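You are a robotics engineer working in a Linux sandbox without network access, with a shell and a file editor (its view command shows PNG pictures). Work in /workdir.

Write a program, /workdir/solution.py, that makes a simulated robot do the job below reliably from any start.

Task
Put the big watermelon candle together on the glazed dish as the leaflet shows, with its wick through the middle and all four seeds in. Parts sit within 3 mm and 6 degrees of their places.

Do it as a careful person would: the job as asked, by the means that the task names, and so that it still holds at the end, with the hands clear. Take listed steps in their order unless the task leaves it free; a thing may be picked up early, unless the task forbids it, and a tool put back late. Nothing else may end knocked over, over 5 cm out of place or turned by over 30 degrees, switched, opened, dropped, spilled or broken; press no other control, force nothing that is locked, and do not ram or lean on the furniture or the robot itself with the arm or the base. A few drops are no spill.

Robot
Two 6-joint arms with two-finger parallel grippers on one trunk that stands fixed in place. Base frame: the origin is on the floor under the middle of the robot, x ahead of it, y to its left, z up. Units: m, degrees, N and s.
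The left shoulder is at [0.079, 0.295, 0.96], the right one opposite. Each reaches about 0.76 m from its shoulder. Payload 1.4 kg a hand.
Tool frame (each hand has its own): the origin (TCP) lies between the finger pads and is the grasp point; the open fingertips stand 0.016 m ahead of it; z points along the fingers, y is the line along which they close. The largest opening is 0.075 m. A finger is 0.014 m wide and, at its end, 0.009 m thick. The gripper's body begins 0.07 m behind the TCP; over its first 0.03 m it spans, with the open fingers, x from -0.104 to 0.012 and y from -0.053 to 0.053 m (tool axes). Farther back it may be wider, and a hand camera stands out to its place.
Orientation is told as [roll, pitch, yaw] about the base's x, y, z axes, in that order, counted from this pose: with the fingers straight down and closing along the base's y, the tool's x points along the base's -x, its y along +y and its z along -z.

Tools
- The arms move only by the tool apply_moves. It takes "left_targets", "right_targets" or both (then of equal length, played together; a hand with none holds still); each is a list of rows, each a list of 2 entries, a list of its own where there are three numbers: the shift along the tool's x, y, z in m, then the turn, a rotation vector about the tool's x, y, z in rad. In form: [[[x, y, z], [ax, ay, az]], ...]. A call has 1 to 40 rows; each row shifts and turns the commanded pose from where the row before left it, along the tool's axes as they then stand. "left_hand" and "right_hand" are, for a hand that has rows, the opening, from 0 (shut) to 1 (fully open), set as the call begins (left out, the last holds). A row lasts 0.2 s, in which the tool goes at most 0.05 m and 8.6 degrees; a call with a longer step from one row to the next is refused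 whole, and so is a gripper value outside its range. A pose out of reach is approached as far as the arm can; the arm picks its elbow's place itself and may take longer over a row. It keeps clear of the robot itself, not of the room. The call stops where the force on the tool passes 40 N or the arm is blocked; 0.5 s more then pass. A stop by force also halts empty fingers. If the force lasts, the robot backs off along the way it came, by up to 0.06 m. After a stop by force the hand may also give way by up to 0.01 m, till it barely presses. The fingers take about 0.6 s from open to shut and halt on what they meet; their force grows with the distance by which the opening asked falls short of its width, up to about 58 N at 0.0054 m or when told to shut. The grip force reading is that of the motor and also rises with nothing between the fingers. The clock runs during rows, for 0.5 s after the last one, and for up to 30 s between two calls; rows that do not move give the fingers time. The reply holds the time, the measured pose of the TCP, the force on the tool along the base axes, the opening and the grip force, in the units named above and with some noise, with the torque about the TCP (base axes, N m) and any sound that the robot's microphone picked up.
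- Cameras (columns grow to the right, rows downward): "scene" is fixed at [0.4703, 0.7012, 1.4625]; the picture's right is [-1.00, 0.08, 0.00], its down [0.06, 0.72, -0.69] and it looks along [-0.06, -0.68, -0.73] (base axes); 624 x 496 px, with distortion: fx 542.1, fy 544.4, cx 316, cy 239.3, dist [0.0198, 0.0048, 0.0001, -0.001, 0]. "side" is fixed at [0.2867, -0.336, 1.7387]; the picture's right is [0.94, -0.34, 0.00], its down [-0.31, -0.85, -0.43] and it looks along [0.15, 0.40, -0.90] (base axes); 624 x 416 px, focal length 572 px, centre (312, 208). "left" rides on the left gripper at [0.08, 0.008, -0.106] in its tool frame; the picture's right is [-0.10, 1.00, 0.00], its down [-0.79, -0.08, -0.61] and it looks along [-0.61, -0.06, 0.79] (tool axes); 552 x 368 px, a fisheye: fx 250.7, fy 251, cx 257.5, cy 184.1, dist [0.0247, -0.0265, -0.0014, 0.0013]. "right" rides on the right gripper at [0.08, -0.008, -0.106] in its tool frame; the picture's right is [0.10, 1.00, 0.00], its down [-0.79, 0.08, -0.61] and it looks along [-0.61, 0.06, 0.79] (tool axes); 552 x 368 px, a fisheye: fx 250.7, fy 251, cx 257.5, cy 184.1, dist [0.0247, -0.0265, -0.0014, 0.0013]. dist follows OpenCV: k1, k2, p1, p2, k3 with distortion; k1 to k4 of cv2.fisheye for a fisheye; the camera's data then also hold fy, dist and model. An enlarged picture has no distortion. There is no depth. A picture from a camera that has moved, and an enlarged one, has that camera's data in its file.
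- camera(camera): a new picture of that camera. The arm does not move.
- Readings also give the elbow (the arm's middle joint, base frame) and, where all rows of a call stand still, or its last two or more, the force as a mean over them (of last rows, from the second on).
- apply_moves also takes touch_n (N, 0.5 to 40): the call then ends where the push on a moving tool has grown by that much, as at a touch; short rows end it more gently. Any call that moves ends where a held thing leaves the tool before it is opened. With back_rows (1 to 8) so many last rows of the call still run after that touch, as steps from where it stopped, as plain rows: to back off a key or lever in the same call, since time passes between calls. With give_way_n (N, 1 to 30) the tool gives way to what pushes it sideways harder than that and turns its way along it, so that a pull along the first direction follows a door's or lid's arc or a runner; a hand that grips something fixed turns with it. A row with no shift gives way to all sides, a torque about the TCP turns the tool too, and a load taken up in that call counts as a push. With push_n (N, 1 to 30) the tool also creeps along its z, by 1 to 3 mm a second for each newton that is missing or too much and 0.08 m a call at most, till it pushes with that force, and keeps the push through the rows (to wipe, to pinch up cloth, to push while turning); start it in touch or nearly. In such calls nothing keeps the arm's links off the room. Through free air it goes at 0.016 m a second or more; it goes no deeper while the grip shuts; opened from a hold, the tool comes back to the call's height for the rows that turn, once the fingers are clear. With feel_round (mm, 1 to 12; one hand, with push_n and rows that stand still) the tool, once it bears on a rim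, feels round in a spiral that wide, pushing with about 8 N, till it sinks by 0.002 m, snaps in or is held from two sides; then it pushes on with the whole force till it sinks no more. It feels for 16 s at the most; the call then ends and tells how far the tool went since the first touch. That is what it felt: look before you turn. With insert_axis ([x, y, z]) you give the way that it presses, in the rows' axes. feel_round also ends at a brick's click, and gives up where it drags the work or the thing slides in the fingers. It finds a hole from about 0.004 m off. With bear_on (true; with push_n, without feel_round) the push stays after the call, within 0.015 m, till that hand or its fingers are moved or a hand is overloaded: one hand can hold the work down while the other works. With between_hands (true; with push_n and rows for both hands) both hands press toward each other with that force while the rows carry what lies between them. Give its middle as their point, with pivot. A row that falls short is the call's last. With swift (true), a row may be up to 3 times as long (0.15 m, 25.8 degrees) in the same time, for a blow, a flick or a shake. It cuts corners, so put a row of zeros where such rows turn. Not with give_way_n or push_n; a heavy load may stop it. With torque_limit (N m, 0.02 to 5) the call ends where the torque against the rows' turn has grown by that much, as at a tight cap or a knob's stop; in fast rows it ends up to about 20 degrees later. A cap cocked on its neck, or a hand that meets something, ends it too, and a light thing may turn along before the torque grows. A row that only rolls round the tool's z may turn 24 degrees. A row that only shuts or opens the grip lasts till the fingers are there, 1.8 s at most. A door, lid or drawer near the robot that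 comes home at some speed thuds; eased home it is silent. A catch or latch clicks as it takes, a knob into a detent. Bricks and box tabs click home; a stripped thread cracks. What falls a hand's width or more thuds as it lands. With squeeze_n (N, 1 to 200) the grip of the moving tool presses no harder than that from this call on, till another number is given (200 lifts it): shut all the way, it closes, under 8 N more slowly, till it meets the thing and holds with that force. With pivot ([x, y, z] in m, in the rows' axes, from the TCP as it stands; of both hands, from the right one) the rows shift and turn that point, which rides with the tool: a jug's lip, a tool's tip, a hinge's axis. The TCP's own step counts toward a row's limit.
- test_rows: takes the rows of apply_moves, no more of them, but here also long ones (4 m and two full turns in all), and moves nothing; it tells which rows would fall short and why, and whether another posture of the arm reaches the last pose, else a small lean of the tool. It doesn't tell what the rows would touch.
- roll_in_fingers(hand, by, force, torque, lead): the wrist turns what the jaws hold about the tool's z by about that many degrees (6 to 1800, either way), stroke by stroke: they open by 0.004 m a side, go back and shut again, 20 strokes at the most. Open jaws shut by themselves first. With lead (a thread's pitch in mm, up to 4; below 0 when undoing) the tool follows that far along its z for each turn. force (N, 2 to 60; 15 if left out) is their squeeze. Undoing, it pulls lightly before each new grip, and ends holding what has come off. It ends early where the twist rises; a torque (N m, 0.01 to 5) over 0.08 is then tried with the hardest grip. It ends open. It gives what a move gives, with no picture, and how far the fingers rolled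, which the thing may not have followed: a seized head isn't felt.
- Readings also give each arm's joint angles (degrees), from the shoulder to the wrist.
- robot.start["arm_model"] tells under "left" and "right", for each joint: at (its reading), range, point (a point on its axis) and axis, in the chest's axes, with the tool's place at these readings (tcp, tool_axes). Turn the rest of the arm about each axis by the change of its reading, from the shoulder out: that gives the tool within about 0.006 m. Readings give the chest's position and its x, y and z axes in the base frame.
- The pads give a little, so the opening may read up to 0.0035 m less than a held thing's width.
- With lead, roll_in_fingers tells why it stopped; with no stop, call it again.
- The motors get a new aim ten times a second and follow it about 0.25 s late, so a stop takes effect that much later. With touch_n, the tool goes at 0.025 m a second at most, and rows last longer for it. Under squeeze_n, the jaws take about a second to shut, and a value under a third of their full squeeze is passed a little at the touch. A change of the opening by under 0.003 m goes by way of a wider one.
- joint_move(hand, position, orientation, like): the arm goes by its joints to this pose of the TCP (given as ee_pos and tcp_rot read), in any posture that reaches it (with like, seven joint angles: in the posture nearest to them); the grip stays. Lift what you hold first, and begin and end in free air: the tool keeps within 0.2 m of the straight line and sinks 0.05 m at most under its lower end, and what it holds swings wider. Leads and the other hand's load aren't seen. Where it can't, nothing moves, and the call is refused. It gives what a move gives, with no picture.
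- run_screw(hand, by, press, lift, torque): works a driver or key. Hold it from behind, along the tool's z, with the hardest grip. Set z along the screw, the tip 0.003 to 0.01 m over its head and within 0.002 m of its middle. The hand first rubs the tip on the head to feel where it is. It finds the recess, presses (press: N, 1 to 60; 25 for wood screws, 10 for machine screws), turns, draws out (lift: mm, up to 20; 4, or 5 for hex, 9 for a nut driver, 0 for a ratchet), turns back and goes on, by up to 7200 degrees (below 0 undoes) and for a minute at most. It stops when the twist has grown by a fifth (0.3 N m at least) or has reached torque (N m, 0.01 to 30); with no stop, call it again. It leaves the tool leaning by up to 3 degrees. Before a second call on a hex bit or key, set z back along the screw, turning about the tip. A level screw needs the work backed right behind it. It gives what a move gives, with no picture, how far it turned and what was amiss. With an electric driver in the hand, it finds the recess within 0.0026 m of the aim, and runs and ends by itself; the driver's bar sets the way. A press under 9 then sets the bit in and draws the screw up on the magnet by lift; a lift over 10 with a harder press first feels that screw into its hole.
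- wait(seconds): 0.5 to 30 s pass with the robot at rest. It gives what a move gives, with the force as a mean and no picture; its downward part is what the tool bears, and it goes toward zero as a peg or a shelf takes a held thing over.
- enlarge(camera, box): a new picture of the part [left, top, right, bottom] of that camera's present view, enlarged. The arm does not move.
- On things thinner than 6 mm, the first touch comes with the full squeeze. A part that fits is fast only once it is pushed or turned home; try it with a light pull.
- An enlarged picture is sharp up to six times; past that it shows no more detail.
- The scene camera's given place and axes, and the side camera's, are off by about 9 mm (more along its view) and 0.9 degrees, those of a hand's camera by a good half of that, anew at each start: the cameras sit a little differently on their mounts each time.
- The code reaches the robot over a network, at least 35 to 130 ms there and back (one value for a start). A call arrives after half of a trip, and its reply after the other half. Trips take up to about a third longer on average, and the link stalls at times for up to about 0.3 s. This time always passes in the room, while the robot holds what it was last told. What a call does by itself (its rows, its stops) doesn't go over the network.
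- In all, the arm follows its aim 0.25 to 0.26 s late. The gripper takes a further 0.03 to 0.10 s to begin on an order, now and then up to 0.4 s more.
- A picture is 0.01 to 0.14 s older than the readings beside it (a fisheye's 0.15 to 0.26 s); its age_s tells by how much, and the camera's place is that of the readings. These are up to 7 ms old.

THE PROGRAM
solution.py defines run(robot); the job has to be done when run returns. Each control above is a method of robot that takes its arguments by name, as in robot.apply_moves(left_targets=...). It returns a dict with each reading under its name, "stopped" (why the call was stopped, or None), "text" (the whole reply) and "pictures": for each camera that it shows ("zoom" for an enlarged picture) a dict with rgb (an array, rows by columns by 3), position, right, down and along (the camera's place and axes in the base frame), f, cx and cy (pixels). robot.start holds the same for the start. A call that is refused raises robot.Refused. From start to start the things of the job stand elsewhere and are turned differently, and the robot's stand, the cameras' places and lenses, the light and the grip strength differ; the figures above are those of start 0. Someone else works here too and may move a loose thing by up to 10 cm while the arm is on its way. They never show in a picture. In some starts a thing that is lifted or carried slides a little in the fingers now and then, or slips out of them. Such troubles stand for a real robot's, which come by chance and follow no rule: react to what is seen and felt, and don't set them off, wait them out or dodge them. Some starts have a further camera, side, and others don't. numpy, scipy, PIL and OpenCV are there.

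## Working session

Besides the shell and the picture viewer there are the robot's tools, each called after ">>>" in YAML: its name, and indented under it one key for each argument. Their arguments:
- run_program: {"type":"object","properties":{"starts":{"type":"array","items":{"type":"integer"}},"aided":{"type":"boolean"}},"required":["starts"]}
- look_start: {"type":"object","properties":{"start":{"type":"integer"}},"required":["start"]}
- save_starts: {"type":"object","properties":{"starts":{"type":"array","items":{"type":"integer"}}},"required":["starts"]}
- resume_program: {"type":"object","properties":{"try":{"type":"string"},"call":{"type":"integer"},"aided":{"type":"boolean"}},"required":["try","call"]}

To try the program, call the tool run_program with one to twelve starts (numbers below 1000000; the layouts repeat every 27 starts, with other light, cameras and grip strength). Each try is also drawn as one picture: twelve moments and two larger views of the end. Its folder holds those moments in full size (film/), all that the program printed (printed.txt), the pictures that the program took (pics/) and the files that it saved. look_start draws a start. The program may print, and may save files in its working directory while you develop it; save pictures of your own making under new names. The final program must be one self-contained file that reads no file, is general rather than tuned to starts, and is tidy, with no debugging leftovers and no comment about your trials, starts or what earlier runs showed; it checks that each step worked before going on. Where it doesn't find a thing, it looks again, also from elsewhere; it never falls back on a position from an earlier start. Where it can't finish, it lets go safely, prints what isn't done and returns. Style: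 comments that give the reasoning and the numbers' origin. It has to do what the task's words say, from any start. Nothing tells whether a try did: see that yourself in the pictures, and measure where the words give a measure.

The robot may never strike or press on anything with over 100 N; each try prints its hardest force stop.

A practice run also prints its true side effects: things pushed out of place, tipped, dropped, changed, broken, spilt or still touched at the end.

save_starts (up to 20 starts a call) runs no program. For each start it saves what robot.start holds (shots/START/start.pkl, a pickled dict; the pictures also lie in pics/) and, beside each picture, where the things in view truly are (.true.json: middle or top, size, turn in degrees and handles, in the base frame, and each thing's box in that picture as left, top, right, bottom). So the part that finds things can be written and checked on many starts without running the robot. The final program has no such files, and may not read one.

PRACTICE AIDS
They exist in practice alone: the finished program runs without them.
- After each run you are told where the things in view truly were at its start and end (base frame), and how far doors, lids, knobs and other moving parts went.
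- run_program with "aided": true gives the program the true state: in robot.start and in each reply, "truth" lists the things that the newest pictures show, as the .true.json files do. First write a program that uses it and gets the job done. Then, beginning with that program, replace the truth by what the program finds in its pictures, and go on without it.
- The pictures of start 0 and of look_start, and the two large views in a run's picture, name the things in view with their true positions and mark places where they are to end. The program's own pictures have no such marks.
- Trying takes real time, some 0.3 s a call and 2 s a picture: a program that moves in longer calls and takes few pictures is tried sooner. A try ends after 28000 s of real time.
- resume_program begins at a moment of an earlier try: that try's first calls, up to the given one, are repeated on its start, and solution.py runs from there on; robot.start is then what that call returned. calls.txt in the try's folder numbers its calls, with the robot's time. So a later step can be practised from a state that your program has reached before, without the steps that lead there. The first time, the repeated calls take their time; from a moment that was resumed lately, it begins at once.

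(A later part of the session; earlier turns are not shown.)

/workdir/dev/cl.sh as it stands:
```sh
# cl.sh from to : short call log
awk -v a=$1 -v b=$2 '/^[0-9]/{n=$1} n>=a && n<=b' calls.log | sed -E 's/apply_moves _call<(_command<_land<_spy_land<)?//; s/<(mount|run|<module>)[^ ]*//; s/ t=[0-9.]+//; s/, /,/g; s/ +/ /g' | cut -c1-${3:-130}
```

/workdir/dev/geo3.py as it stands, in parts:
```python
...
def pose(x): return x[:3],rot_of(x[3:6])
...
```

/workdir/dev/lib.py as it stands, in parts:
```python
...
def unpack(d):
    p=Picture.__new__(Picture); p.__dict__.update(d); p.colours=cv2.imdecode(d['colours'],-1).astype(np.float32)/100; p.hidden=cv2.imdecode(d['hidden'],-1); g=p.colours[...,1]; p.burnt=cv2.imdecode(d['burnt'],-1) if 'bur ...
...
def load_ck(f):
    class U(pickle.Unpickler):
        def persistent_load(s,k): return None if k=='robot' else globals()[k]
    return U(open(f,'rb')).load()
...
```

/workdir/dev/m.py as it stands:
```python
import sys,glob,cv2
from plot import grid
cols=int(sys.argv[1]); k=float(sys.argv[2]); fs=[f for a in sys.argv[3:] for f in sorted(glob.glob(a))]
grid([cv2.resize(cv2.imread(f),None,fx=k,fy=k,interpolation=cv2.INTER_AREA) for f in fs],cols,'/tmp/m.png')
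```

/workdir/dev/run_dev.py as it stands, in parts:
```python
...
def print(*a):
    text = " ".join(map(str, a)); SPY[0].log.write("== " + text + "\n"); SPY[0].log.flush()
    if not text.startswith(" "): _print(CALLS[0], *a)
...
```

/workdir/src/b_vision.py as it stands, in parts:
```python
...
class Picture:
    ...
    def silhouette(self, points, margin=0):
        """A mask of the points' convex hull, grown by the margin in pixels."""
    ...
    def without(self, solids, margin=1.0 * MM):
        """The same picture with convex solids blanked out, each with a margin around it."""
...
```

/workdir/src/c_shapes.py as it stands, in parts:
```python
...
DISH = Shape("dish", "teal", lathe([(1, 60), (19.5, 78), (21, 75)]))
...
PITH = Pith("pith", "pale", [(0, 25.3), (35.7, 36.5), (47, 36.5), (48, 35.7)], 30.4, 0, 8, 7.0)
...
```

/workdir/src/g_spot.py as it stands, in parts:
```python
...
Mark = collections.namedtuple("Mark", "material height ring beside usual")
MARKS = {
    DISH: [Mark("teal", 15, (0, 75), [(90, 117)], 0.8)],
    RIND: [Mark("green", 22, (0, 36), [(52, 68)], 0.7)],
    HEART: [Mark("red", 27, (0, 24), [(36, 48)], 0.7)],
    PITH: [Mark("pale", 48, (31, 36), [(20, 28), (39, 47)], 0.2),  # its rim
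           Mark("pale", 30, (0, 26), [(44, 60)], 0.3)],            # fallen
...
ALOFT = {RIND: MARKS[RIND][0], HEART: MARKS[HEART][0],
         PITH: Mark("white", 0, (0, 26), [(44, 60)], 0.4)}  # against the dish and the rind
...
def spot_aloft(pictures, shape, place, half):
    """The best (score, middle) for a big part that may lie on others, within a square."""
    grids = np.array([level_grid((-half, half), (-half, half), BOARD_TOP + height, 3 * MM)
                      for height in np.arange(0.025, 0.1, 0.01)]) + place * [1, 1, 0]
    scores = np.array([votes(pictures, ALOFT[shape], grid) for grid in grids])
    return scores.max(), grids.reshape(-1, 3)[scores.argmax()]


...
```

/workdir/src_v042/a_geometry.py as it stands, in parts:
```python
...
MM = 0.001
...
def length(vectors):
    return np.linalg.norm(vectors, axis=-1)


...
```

```bash
cd /workdir; cat src/d_arm.py
```

```text
# ---------------------------------------------------------------------------------------------
# An arm: its true pose from its readings, and moves that make up for its joints' friction
# ---------------------------------------------------------------------------------------------

class Calibration:
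    """Learns from pictures of the board how an arm's true pose differs from the one read.

    The unknowns are the six joints' zeros, the shoulder's pose, the tool's pose on the wrist,
    and how much each joint sags as it turns. USUAL and SPREAD are their means and standard
    deviations on this kind of robot.
    """

    UNITS = np.array([DEG] * 6 + ([MM] * 3 + [DEG] * 3) * 2 + [0.01] * 6)
    USUAL = UNITS * [0, 0, 0.5, 0, 0, 0, 0, 0, -7.6, 0, -0.95, 0, -1.1, 0, -4.5, 0, -0.15, 0,
                     -0.12, 0, -0.68, -0.77, -1.06, 0]
    SPREAD = UNITS * [1, 1, 1, 2.8, 2.8, 3.2, 18, 18, 6, 0.4, 0.5, 0.2, 0.8, 0.8, 0.6, 0.15, 0.15,
                      0.2, 0.2, 0.3, 0.3, 0.3, 0.3, 0.2]
    USUAL_JOINTS = np.array([0, 0.6, 1.3, 1.0, 0, 0])  # the sag is counted from here
    LEFT_OVER = np.array([0.45 * MM] * 3 + [0.08 * DEG] * 3)  # what the unknowns don't explain

    def __init__(self, hand, mount):
        self.hand, self.mount = hand, mount
        self.sights = []
        self.errors, self.covariance = self.USUAL, np.diag(self.SPREAD ** 2)
        self.terms = self._terms(self.errors)

    def _terms(self, errors):
        root = shift(*arm_root(self.hand))
        return (errors[:6] - errors[18:] * self.USUAL_JOINTS, 1 + errors[18:],
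                root @ offset(errors[6:12]) @ inverse(root), offset(errors[12:18]))

    def tool(self, q, errors=None):
        zeros, gains, shoulder, wrist = self.terms if errors is None else self._terms(errors)
        return shoulder @ tool_at(self.hand, q * gains + zeros) @ wrist

    def joints(self, tool):
        zeros, gains, shoulder, wrist = self.terms
        q = joints_for(self.hand, inverse(shoulder) @ tool @ inverse(wrist))
        return None if q is None else (q - zeros) / gains

    def _linear(self, q):
        """How the camera's pose goes with the unknowns, and its covariance beyond them."""
        slopes = jacobian(lambda errors: self.tool(q, errors) @ self.mount, self.errors)
        lever = np.eye(6)
        lever[:3, 3:] = np.cross(np.eye(3), self.tool(q)[:3, :3] @ self.mount[:3, 3]).T
        return slopes, lever @ np.diag(self.LEFT_OVER ** 2) @ lever.T

    def doubt(self, q):
        """The covariance of the camera's pose at these readings."""
        slopes, noise = self._linear(q)
        return slopes @ self.covariance @ slopes.T + noise

    def add(self, q, camera, information):
        """Takes in that the camera was seen to be at this pose; odd sights come to count less."""
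        self.sights.append((q, camera, information))
        linear = [self._linear(sight[0]) for sight in self.sights]
        for round_no in range(3):
            weight = np.diag(self.SPREAD ** -2)
            pull = weight @ (self.USUAL - self.errors)
            for (q, camera, information), (slopes, noise) in zip(self.sights, linear):
                miss = gap(self.tool(q) @ self.mount, camera)
                trust = information @ np.linalg.inv(np.eye(6) + noise @ information)
                if round_no:
                    trust = trust / (1 + miss @ trust @ miss / 30)
                weight = weight + slopes.T @ trust @ slopes
                pull = pull + slopes.T @ trust @ miss
            self.covariance = np.linalg.inv(weight)
            self.errors = self.errors + self.covariance @ pull
            self.terms = self._terms(self.errors)


def within(across, height, turn, way=UP):
    """A tolerance, as the matrix that measures a miss in it. The height counts along the way."""
    slant = np.eye(6)
    slant[:2, 2] = -way[:2] / way[2]
    return slant / spread_of(across, height, turn)[:, None]


class Arm:
    # A joint moves only while its command leads it by so much, upward or downward (friction
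    # over stiffness), and then comes to rest with this scatter.
    LEADS = np.array([[0.55, 1.55, 0.9, 1.15, 1.05, 0.85],
                      [-0.55, -2.05, -1.2, -1.3, -1.1, -0.85]]) * DEG
    # The shoulder's grow with its load: by so much for each metre that the hand is past 0.4 m.
    SHOULDER_LEADS = np.array([2.6, -4.3]) * DEG
    SCATTER = np.array([0.1, 0.14, 0.15, 0.18, 0.1, 0.1]) * DEG
    RUN_UP = 0.7 * DEG  # over less than this, a joint either sticks or jumps too far
    BACKLASH = np.array([0.03, 0.0, 0.0, 0.07, 0.06, 0.04]) * DEG  # to either side
    JOINT_SETS = [list(joints) for count in range(1, 7)
                  for joints in itertools.combinations(range(6), count)]

    def __init__(self, robot, hand):
        self.robot, self.hand = robot, hand
        self.aim = self._read_tool(robot.start)  # the commanded pose, from which rows go on
        self.q = self._read_joints(robot.start)  # the motors' angles
        self.links = self.q                      # the same less the backlash
        self.leads = self.LEADS.copy()
        self.opening = robot.start[hand + "_gripper_width"]
        self.angles = robot.start[hand + "_joint angles"]
        self.lens = robot.start["pictures"][hand]
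        self.calibration = Calibration(hand, inverse(self.aim) @ camera_pose(self.lens))
        self.grey = np.full(3, 135.0)  # the board's colour in this camera
        self.held, self.in_hand = None, None  # the part held, and its pose in the tool's frame
        self.empty_below = 0.0                # the opening that tells that the part is gone
        self.mishaps = []                     # where the tool was when steps failed

    def _read_tool(self, reply):
        pose = shift(*reply[self.hand + "_ee_pos"])
        pose[:3, :3] = Rotation.from_euler("xyz", reply[self.hand + "_tcp_rot"], True).as_matrix()
        return pose @ FINGERS_DOWN

    def _read_joints(self, reply):
        """The joints' readings, good to 0.035 degrees, refined by the tool's, good to 0.06 mm."""
        side, read = SIDE[self.hand], np.delete(reply[self.hand + "_joint angles"], 2)  # a dummy
        q = (read - [0, 0, 0, 0, 90, 0]) * [-side, 1, 1, 1, side, side] * DEG
        noise = spread_of(0.06, 0.06, 0.035)
        slopes = jacobian(lambda q: tool_at(self.hand, q), q) / noise[:, None]
        miss = gap(tool_at(self.hand, q), self._read_tool(reply)) / noise
        return q + np.linalg.solve(slopes.T @ slopes + np.eye(6) / noise[3] ** 2, slopes.T @ miss)

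    @property
    def tool(self):
        return self.calibration.tool(self.links)

    @property
    def camera(self):
        return self.tool @ self.calibration.mount

    # Moving

    def _call(self, rows, **options):
        try:
            reply = self.robot.apply_moves(**{self.hand + "_targets": rows}, **options)
        except self.robot.Refused as refusal:
            raise Trouble(f"a move of the {self.hand} arm was refused: {refusal}") from refusal
        self._take(reply)

    def _take(self, reply):
        self.angles = reply[self.hand + "_joint angles"]
        self.q = self._read_joints(reply)
        self.links = np.clip(self.links, self.q - self.BACKLASH, self.q + self.BACKLASH)
        self.opening = reply[self.hand + "_gripper_width"]
        stopped = reply["stopped"] or "out of reach" in reply["text"] and "out of reach"
        if stopped:
            self.aim = self._read_tool(reply)  # after a stop, rows go on from near the tool
        if self.held and (self.opening < self.empty_below or "left the tool" in reply["text"]):
            part = self.drop()
            raise Trouble(f"the {part.shape.name} slipped out of the fingers")
        if stopped:
            raise Trouble(f"the {self.hand} arm was stopped: {stopped}")

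    def drop(self):
        """Notes that the part has left the fingers and is somewhere below."""
        part, self.held = self.held, None
        part.pose, part.lost = self.tool @ self.in_hand, True
        return part

    def _command(self, commands):
        """Sends joint commands as rows, within the limits of a row and of a call."""
        poses = [self.aim]
        for q in commands:
            last, pose = poses[-1], tool_at(self.hand, q)
            step = gap(last, pose)
            count = 1 + int(max(length(step[:3]) / 0.048, length(step[3:]) / (8.3 * DEG)))
            poses += [nudged(last, step * k / count) for k in range(1, count + 1)]
        for first in range(1, len(poses), 40):
            rows = []
            for pose in poses[first:first + 40]:
                # Rounded here as the robot would, so that both keep the same aim.
                step = np.round(gap(np.eye(4), inverse(self.aim) @ pose), 4)
                self.aim = self.aim @ offset(step)
                rows.append([step[:3].tolist(), step[3:].tolist()])
            self._call(rows)

    def _lead(self, q, way):
        """How far the command has to be ahead at q for the joints to turn that way, or to rest."""
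        leads = self.leads.copy()
        hand = carry(tool_at(self.hand, q), [-0.03, 0, -0.12]) - arm_root(self.hand)
        leads[:, 1] += self.SHOULDER_LEADS * (length(hand[:2]) - 0.4)
        return leads.mean(0) + way * (leads[0] - leads[1]) / 2

    def _leg(self, start, end, shares):
        """Commands from start to end that lead every joint the way that it turns."""
        way = np.sign(end - start) * (np.abs(end - start) > 1e-5)
        return [q + self._lead(q, way) for q in start + np.outer([0, *shares, 1], end - start)]

    def _land(self, commands, start, end, learning):
        """Lets the arm catch up and takes the lead off. The miss tells what the leads now are."""
        self._command(commands + [commands[-1], end + self._lead(end, 0)])
        for joint in np.flatnonzero(np.abs(end - start) > 0.9 * self.RUN_UP):
            miss = np.clip(end[joint] - self.q[joint], -0.6 * DEG, 0.6 * DEG)
            shares = np.roll([1, 0.4], int(end[joint] < start[joint]))  # less for the other way
            self.leads[:, joint] += learning[joint] * miss * shares
        self.leads = np.clip(self.leads, self.LEADS - 1 * DEG, self.LEADS + 1 * DEG)

    def take_aim(self):
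        """Sets the command anew, as the aim kept here drifts from the robot's over many rows."""
        pose = tool_at(self.hand, self.q)
        angles = Rotation.from_matrix((pose @ FINGERS_DOWN)[:3, :3]).as_euler("xyz", True)
        order = {"ee_pos": pose[:3, 3].round(4).tolist(), "tcp_rot": angles.round(1).tolist()}
        try:
            reply = self.robot.joint_move(hand=self.hand, position=order["ee_pos"],
                                          orientation=order["tcp_rot"], like=self.angles)
        except self.robot.Refused:
            return
        self.aim = self._read_tool({f"{self.hand}_{name}": value for name, value in order.items()})
        self._take(reply)

    def glide(self, end):
        """A move by the joints at some 0.13 m or 28 degrees a second, eased at both ends."""
        start = self.q
        step = gap(tool_at(self.hand, start), tool_at(self.hand, end))
        count = 3 + int(max(length(step[:3]) / 0.026, np.abs(end - start).max() / (5.5 * DEG),
                            length(step[3:]) / (5.5 * DEG)))
        speeds = np.minimum(1.0, np.minimum(0.4 * np.arange(1, count + 1),
                                            0.15 * 2.5 ** np.arange(count)[::-1]))
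        commands = self._leg(start, end, np.cumsum(speeds) / speeds.sum())
        self._land(commands, start, end, np.full(6, 0.15))
        # Ten times the usual miss.
        if self.miss(self.calibration.tool(end), TIPS, within(25, 25, 5)) > 1:
            raise Trouble(f"the {self.hand} arm does not follow its command")

    def joints(self, goal):
        q = self.calibration.joints(goal)
        if q is None or (q < JOINT_LOW).any() or (q > JOINT_HIGH).any():
            raise Trouble(f"the {self.hand} arm does not reach")
        return q

    def miss(self, goal, point, tolerance):
        """How far a point of the tool, and its turn, are off the goal, in tolerances."""
        return length(tolerance @ gap(self.tool @ shift(*point), goal @ shift(*point)))

    def step(self, goal, point, tolerance, free=True):
        """A short, straight move with the joints that promise the least miss.

        Each joint that moves adds its scatter, so those with little to mend are left at rest.
        In free air, a joint with only a little to do first goes back for a run-up.
        """
        wanted = self.joints(goal) - self.links
        slopes = jacobian(lambda q: self.calibration.tool(q) @ shift(*point), self.links + wanted)
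        lifts, slopes = slopes[2], tolerance @ slopes
        scatter = (self.SCATTER * length(slopes.T)) ** 2
        best, turns = math.inf, None
        for joints in self.JOINT_SETS:
            these = np.linalg.lstsq(slopes[:, joints], slopes @ wanted, rcond=None)[0]
            left = np.sum((slopes[:, joints] @ these - slopes @ wanted) ** 2)
            left += scatter[joints].sum()
            if left < best:
                best, turns = left, np.zeros(6)
                turns[joints] = these
        short = (turns != 0) & (np.abs(turns) < self.RUN_UP) & free
        # A run-up that changes the height starts from above.
        way = np.where(short & (np.abs(lifts) > 0.12), -np.sign(lifts), np.sign(turns))
        end = np.where(turns != 0, self.links + turns + way * self.BACKLASH, self.q)
        start = np.where(short, end - way * self.RUN_UP, self.q)
        commands = self._leg(self.q, start, [1]) if short.any() else []
        if short.any():
            self.links = np.where(short, start, self.links)
        # Joints land best when they slow down to under a degree a second.
        left, farthest = [0.0], max(np.abs(end - start).max(), 1e-6)
        while left[0] < farthest:
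            left.insert(0, left[0] + np.clip(0.35 * left[0], 0.16 * DEG, 1.5 * DEG))
        commands += self._leg(start, end, 1 - np.array(left[1:]) / farthest)
        # On the way down among things, the shoulder's miss may come from a touch.
        self._land(commands, start, end, 0.35 * np.array([1, free or turns[1] < 0, 1, 1, 1, 1]))

    def settle(self, goal, point, tolerance, tries=7):
        """Steps toward the goal till the miss is within the tolerance, eased with each try."""
        leads, borne = self.leads.copy(), 0
        for done in range(tries):
            if self.miss(goal, point, tolerance) < 1 + 0.7 * done / tries:
                return
            before = self.tool[2, 3]
            self.step(goal, point, tolerance)
            borne += self.tool[2, 3] + 1 * MM > before > goal[2, 3] + 4 * MM
            if borne == 2:
                break
        self.leads = leads  # if something is in the way, the misses tell nothing of the leads
        if borne == 2 or self.miss(goal, point, tolerance) > 2.5:
            raise Trouble(f"the {self.hand} arm does not come to its aim")

    def rise(self, height):
        """Straight up from among things, so without run-ups."""
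        self.step(raised(self.tool, height), TIPS, within(0.7, 4, 2), free=False)

    def sink(self, angle):
        """Turns the shoulder alone. Where the hand is borne, a degree presses with some 3 N."""
        start, end = self.q, self.q + angle * SHOULDER
        shares = np.linspace(0, 1, 2 + int(angle / (0.16 * DEG)))[1:-1]
        self._land(self._leg(start, end, shares), start, end, np.zeros(6))

    def sink_till_borne(self, angle, times):
        for _ in range(times):
            shoulder = self.q[1]
            self.sink(angle)
            if self.q[1] - shoulder < 0.36 * angle:
                return

    def open_to(self, width, squeeze=200.0):
        still = [[0.0] * 3, [0.0] * 3]
        self._call([still] * 3, squeeze_n=squeeze,
                   **{self.hand + "_hand": min(1.0, width / MAX_OPENING)})

    # Seeing

    def _picture(self, data, masked=True):
        solids = gripper_solids(self.opening) if masked else []
        return Picture(data, self.camera, self.grey).without(
            [carry(self.tool, solid) for solid in solids], 0.6 * MM)

    def look(self):
        return self._picture(self.robot.camera(camera=self.hand)["pictures"][self.hand])

    def zoom(self, points, margin, masked=True):
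        """An enlarged picture of a square of the view that takes in the points."""
        view = Picture(self.lens, self.camera, self.grey)
        pixels = np.clip(view.pixels(points), 0, view.size)
        low, high = pixels.min(0), pixels.max(0)
        side = (high - low).max() + 2 * margin * view.scale_at(np.mean(points, 0))
        side = int(np.clip(side, 92, 360))  # at 92 pixels it is enlarged the full six times
        corner = np.clip((low + high - side) / 2, 0, view.size - side).astype(int)
        reply = self.robot.enlarge(camera=self.hand, box=corner.tolist() + (corner + side).tolist())
        return self._picture(reply["pictures"]["zoom"], masked)
```

```bash
cd /workdir/runs/044_start623; sh ../../dev/cl.sh 160 180 210; ls | grep -E "fit_01(6[5-9]|7[0-9])"; python3 ../../dev/m.py 3 0.9 'fit_016[5-9]*pith*.jpg' 'fit_017*pith*.jpg' 'fit_019[0-7]*pith__refit.jpg'
```

```text
160 camera look<look<_leads<search<_spy_search<bring_map_up_to_date 
161 _command<_spy_command<_land<_spy_land<glide right n=39 p=[0.3811,0.0158,0.8884] F=[0.3,0.7,-0.7] w=0.0748 g=0.1 
 turn -0.6 -1.2 2.4 -5.1 -14.2 -179.1 miss -0.03 -0.24 0.01 -0.13 0.15 0.02 mm [0.4 0.7 1.7]
162 camera look<look<_leads<search<_spy_search<bring_map_up_to_date 
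163 _command<_spy_command<_land<_spy_land<glide right n=18 p=[0.3836,-0.0228,0.8881] F=[1.0,0.3,0.3] w=0.0748 g=0.0 
 turn -3.7 -9.0 15.7 -16.7 11.6 63.4 miss -0.08 -0.02 -0.46 0.39 0.21 -0.05 mm [0.6 0.5 2.2]
164 camera look<look<_leads<search<_spy_search<bring_map_up_to_date 
165 _command<_spy_command<_land<_spy_land<glide right n=18 p=[0.3864,0.031,0.8703] F=[0.6,1.8,-0.3] w=0.0748 g=0.1 
 turn -0.5 19.4 -27.7 22.9 2.6 -59.5 miss 0.02 -0.28 0.25 -0.32 0.33 -0.12 mm [-0.2 1.3 1.3]
166 camera look<look<examine<search<_spy_search<bring_map_up_to_date 
167 enlarge zoom<examine<search<_spy_search<bring_map_up_to_date<advance 
== found pith [-92.7 94.5 30.5] t75 b129
== move pith
168 joint_move take_aim<take<move_one<_spy_move<advance<_spy_advance 
169 open_to<take<move_one<_spy_move<advance right n=3 p=[0.3862,0.0311,0.8704] F=[-0.2,0.2,0.7] w=0.0219 g=0.1 
170 _command<_spy_command<_land<_spy_land<glide right n=10 p=[0.3595,0.0028,0.8708] F=[1.3,1.3,0.2] w=0.0219 g=0.1 
 turn -0.5 -10.7 18.8 -8.1 -0.1 0.6 miss 0.01 -0.09 -0.09 -0.08 -0.09 -0.08 mm [0.9 0.5 0.9]
171 _command<_spy_command<_land<_spy_land<glide right n=36 p=[0.3592,0.0212,0.8603] F=[2.5,3.7,0.1] w=0.0219 g=0.2 
 turn 23.9 19.2 -17.9 16.3 -34.0 130.3 miss -0.05 0.02 -0.28 -0.07 0.10 0.10 mm [0.7 1. 0.4]
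172 _command<_spy_command<_land<_spy_land<glide right n=7 p=[0.3589,0.0212,0.8451] F=[-0.6,1.1,-0.6] w=0.0219 g=0.0 
 turn 0.1 1.2 1.5 -2.3 -0.1 -0.1 miss -0.04 -0.17 0.11 -0.37 0.06 0.05 mm [0.6 0.7 0.3]
173 camera look<look<_close_in<take<move_one<_spy_move 
174 enlarge zoom<_close_in<take<move_one<_spy_move<advance 
175 _command<_spy_command<_land<_spy_land<step right n=13 p=[0.3547,0.0215,0.844] F=[-1.3,-5.0,0.2] w=0.0219 g=0.1 
 turn 0.7 0.0 0.7 0.0 0.0 -1.2 miss -0.06 -0.02 0.02 0.03 0.05 0.02 mm [ 0.2 -0.4 -0. ]
176 _command<_spy_command<_land<_spy_land<step right n=20 p=[0.3578,0.025,0.8249] F=[-4.0,-1.0,11.3] w=0.0217 g=0.1 
 turn 0.0 7.3 0.0 -6.5 0.7 -0.7 miss 0.85 -3.09 -1.29 4.85 -4.73 -1.56 mm [ 4. 2. 41.6]
177 _command<_spy_command<_land<_spy_land<step right n=19 p=[0.3566,0.021,0.8244] F=[-2.9,6.3,11.7] w=0.0217 g=0.1 
 turn -0.8 0.0 6.9 -9.9 4.6 3.2 miss 0.93 -2.66 -1.46 5.97 -5.19 -1.38 mm [ 2.9 -1.1 40.9]
178 _command<_spy_command<_land<_spy_land<step right n=15 p=[0.3584,0.0239,0.8244] F=[-5.0,-0.1,11.6] w=0.0218 g=0.1 
 turn -0.9 3.6 0.0 -4.6 5.0 0.9 miss 0.88 -3.17 -0.83 4.53 -5.16 -0.76 mm [ 4.6 1.5 41.1]
== the right arm does not come to its aim
179 joint_move take_aim<recover<advance<_spy_advance<_spy_advance2<build 
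180 joint_move take_aim<recover<advance<_spy_advance<_spy_advance2<build 
fit_0166_0161_dish_follow_dish.jpg
fit_0166_0161_dish_follow_dish.pkl
fit_0167_0187_pith_recognise.jpg
fit_0167_0187_pith_recognise.pkl
fit_0173_0189_dish_follow_dish.jpg
fit_0173_0189_dish_follow_dish.pkl
fit_0174_0190_pith__refit.jpg
fit_0174_0190_pith__refit.pkl
```

View /tmp/m.png

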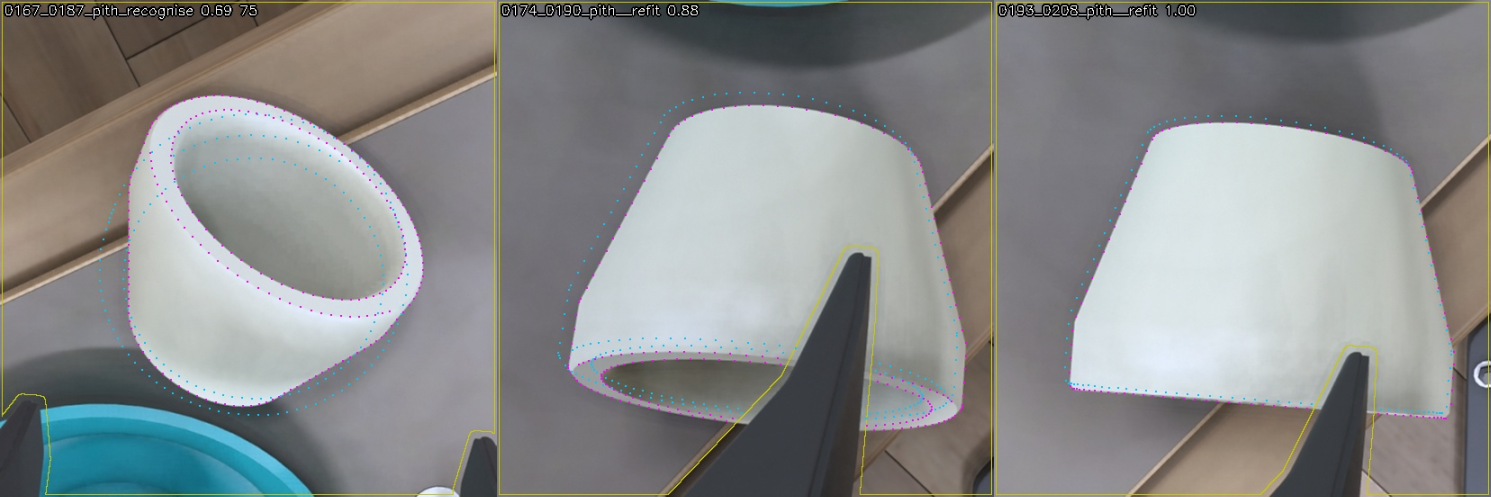

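```bash
cd /workdir/runs/044_start612; grep -E "^==" calls.log | tail -22 | cut -c1-160; python3 ../../dev/m.py 5 0.6 'fit_01[89]*pith_rec*.jpg' 'fit_0[23]*pith*.jpg'
```

```text
== let slip
==   rind ('0.92', array([-0.7,  0.1, -0. , -0. , -0.1, -0. ]))
== there is no free way for the left arm
==   free 0.86 t89 12.6 s
== found pith [-122.7  -30.8   27.1] t89 b-163
== move pith
==   short -0.7 [ 0.8 -0.6 -0.7  0.2  0.1 -0.1]
== move pith
== the left arm does not come to its aim
== move pith
== the pith is not where it was seen
== move pith
== the pith is not where it was seen
== move pith
== the pith is not where it was seen
== move pith
== the left arm does not come to its aim
==   rind ('0.93', array([-0.7,  0.2, -0. ,  0.1, -0.1, -0. ]))
== move pith
== the pith is not where it was seen
== TRUE rind 1.0 z0 t0 | pith 109.6 z-10 t73 | wick 294.6 z-23 t0 | heart 165.6 z-23 t0 | seed 128.9 z-70 t0 y160 | seed 133.4 z-70 t0 y-50 | seed 231.5 z-70 t0
== EXC Done('stuck') at call 320 _spy_advance2:2968<build:2747<run:2914<run:2835
```

View /tmp/m.png

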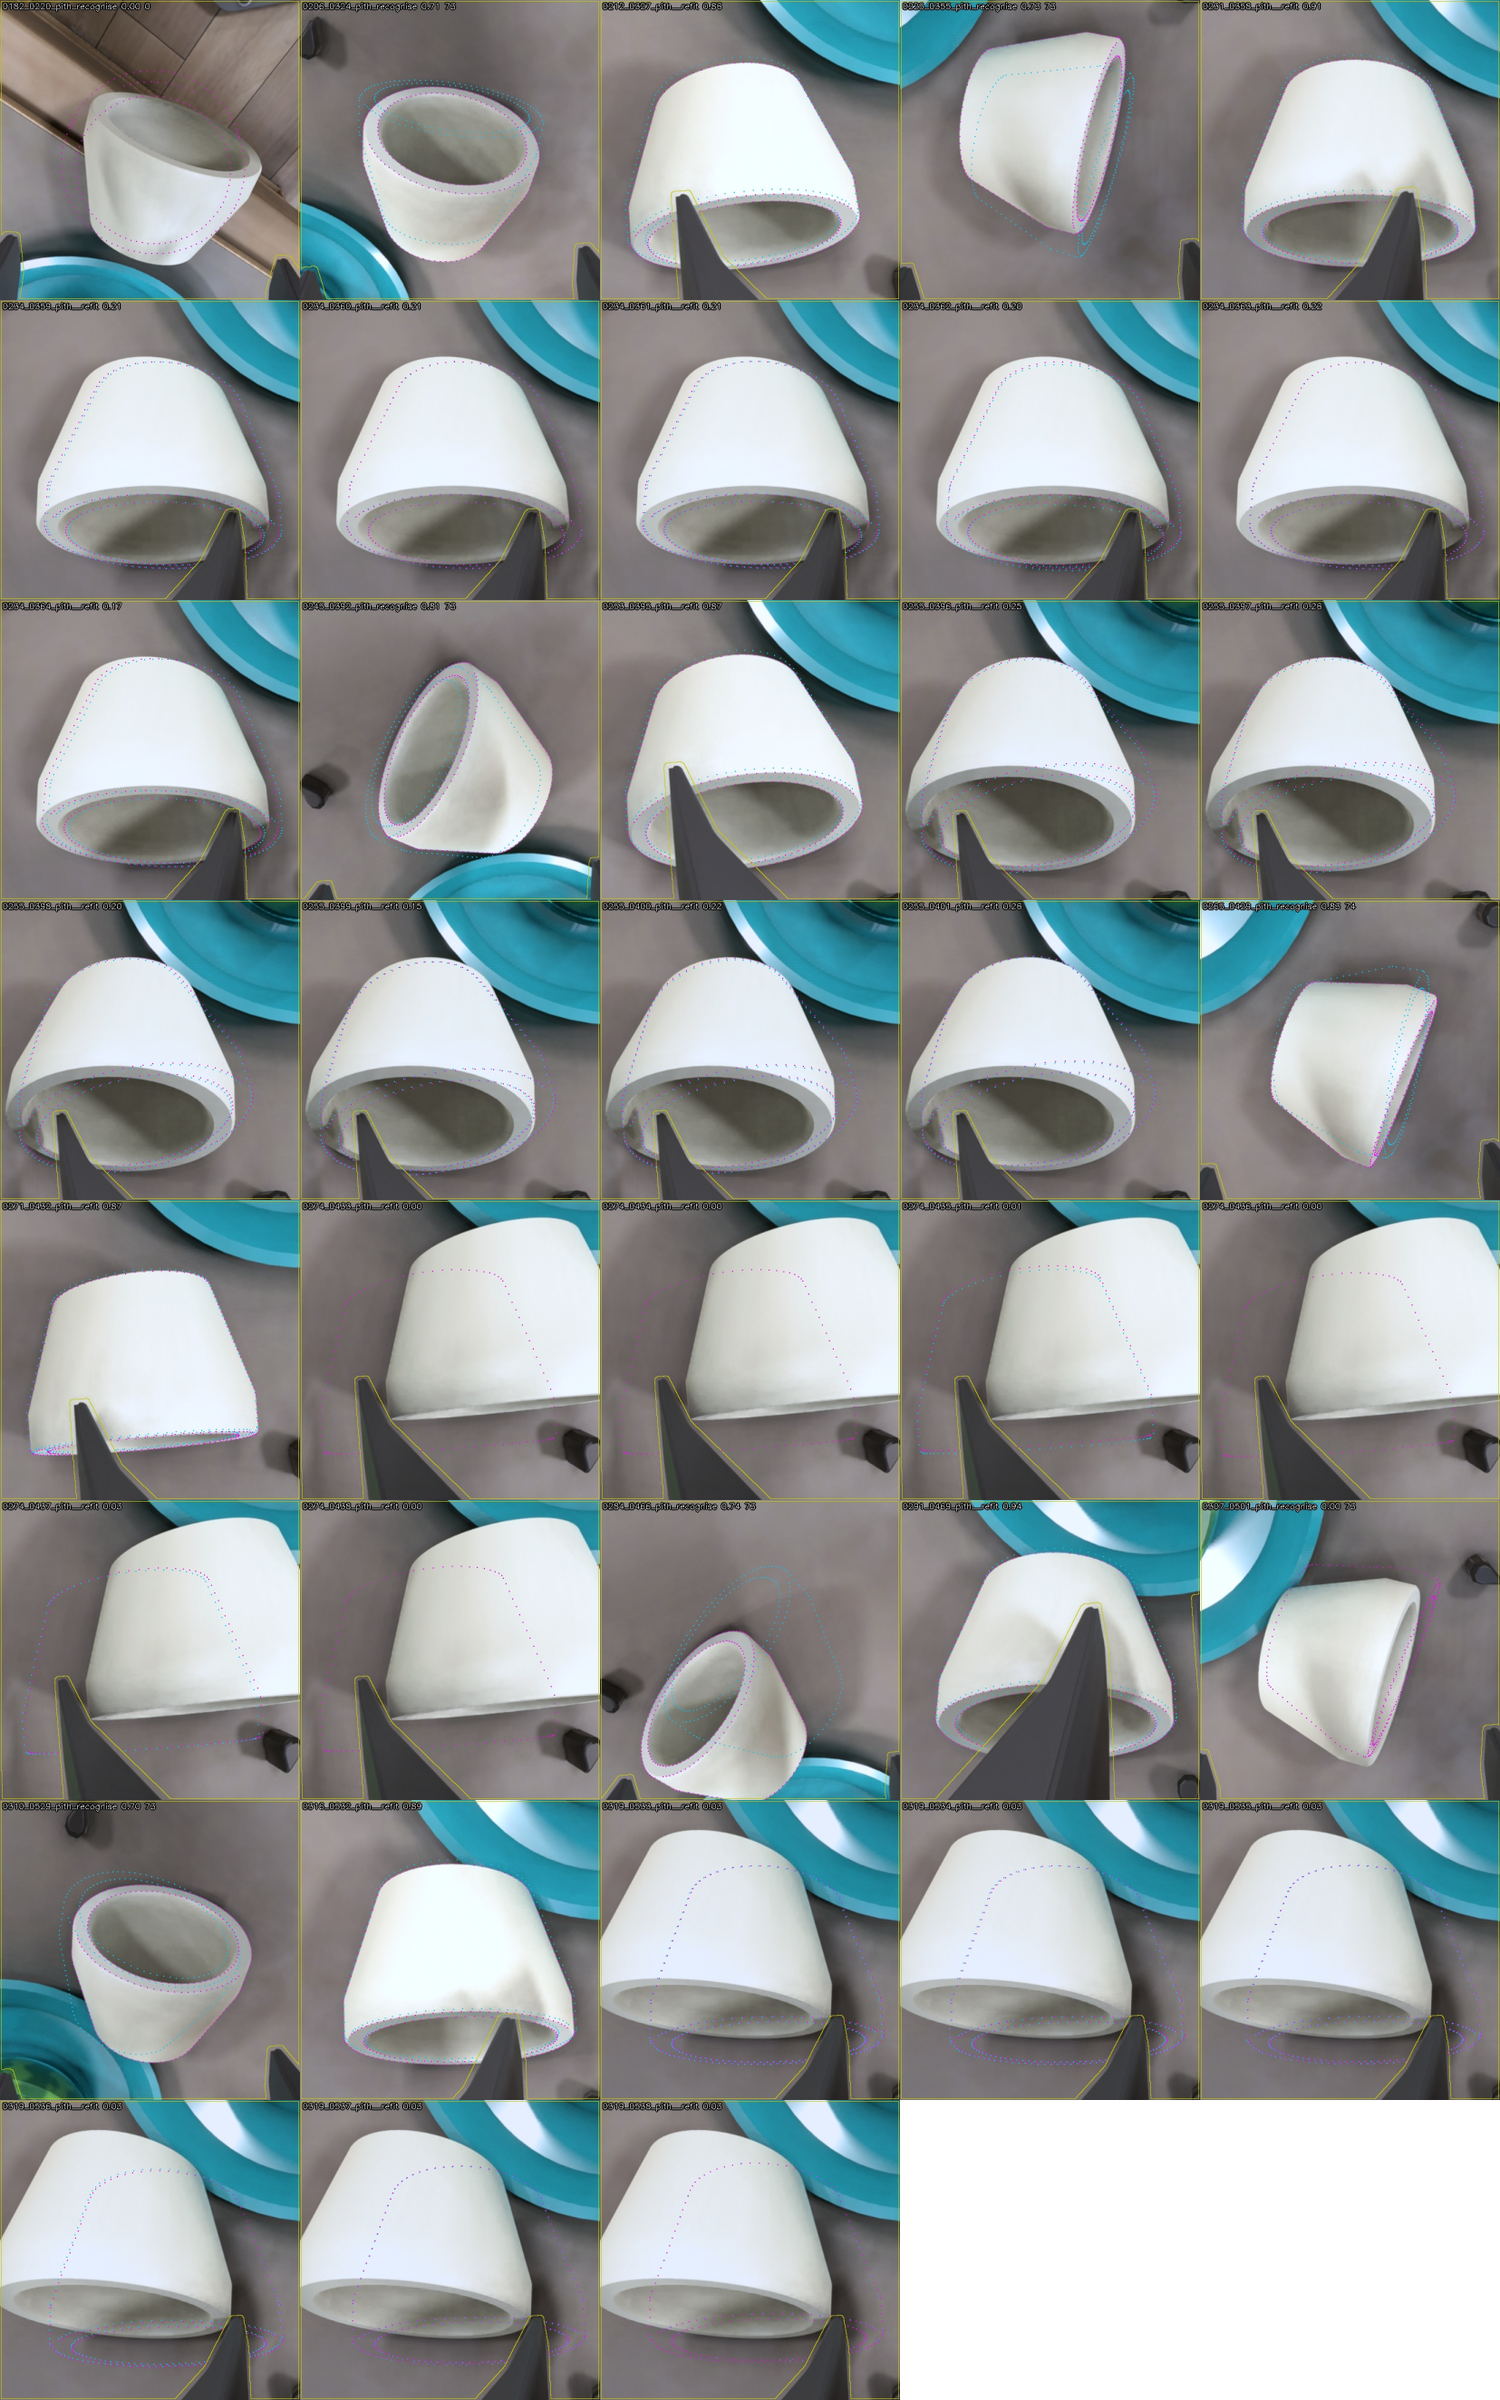

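```bash
cd /workdir; grep -n "FAILURES =" -B3 -A3 src/a_geometry.py; cat > dev/u2.py <<'EOF'
from lib import *
import copy
def only_dish(p,room):
    q=p.without([]); q.hidden|=1-p.silhouette(room.dish.solid); return q
for run,true in [('044_start620',(-1,0,41)),('044_start614',(-25,17,78)),('044_start617',(-1,0,41))]:
    pool=[]
    for f in sorted(glob.glob(f'/workdir/runs/{run}/free_*.pkl')):
        eyes,part,guess,ps,T=load_ck(f); room=eyes.room
        if part.shape is not PITH or length((guess[:3,3]-room.dish.middle)[:2])>.13: continue
        ps=[unpack(p) for p in ps]; pool+=ps; sets=[ps]
        for ps in sets:
            out=[]
            for name,mark,mask in [('v0',ALOFT[PITH],0),('mask',ALOFT[PITH],1),('mask33',Mark('white',0,(0,33),[(42,54)],.5),1),('rim',MARKS[PITH][0],0),('wrim',Mark('white',0,(31,36),[(39,47)],.5),0)]:
                ALOFT['x']=mark
                s,m=spot_aloft([only_dish(p,room) for p in ps] if mask else ps,'x',room.dish.middle,DISH.radius)
                out.append(f"{name} {s:.2f} {np.round((m-room.dish.pose[:3,3])/MM-true)}")
            print(run[-3:],f[-8:-4],' | '.join(out))
EOF
cd dev; python3 u2.py
```

```text
35-    """A part has been looked for everywhere."""
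36-
37-
38:FAILURES = (Trouble, ValueError)  # a picture that shows too little can leave a fit unsolvable
39-
40-
41-# ---------------------------------------------------------------------------------------------
620 0159 v0 1.03 [ 4.  6. 14.] | mask 1.18 [ 4.  0. 54.] | mask33 0.97 [ 4.  3. 24.] | rim 1.14 [ 1.  0. 24.] | wrim 1.11 [ 1.  0. 24.]
620 0177 v0 0.68 [ 70. -72.  -6.] | mask 0.80 [ 1. 12. 54.] | mask33 0.61 [ 1.  3. 24.] | rim 1.16 [ 1.  0. 24.] | wrim 0.97 [ 1.  0. 24.]
620 0241 v0 0.66 [-2.  0.  4.] | mask 1.11 [  4. -18.  54.] | mask33 0.88 [  1. -12.  44.] | rim 0.92 [ 1.  0. 24.] | wrim 0.83 [ 1.  0. 24.]
614 0186 v0 0.80 [ 85. -83. -43.] | mask 0.94 [  1. -11.  17.] | mask33 0.78 [ 4.  4. 17.] | rim 0.88 [ 1.  1. 17.] | wrim 0.77 [ 1.  1. 17.]
614 0275 v0 0.59 [ 97.  28. -43.] | mask 0.99 [ -5.   1. -13.] | mask33 0.68 [  1.   7. -13.] | rim 0.75 [ 1. 10. 17.] | wrim 0.30 [ 1.  7. 17.]
617 0191 v0 0.68 [ -5. -12. -16.] | mask 1.15 [-29.  -9.  54.] | mask33 0.85 [-23.  -3.  54.] | rim 0.94 [ 1.  0. 24.] | wrim 0.76 [-2.  0. 24.]
617 0277 v0 0.60 [  4.  12. -16.] | mask 0.85 [-20.   3.  34.] | mask33 0.69 [-8.  3. 24.] | rim 1.17 [ 1.  0. 24.] | wrim 0.74 [-2.  0. 24.]
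```

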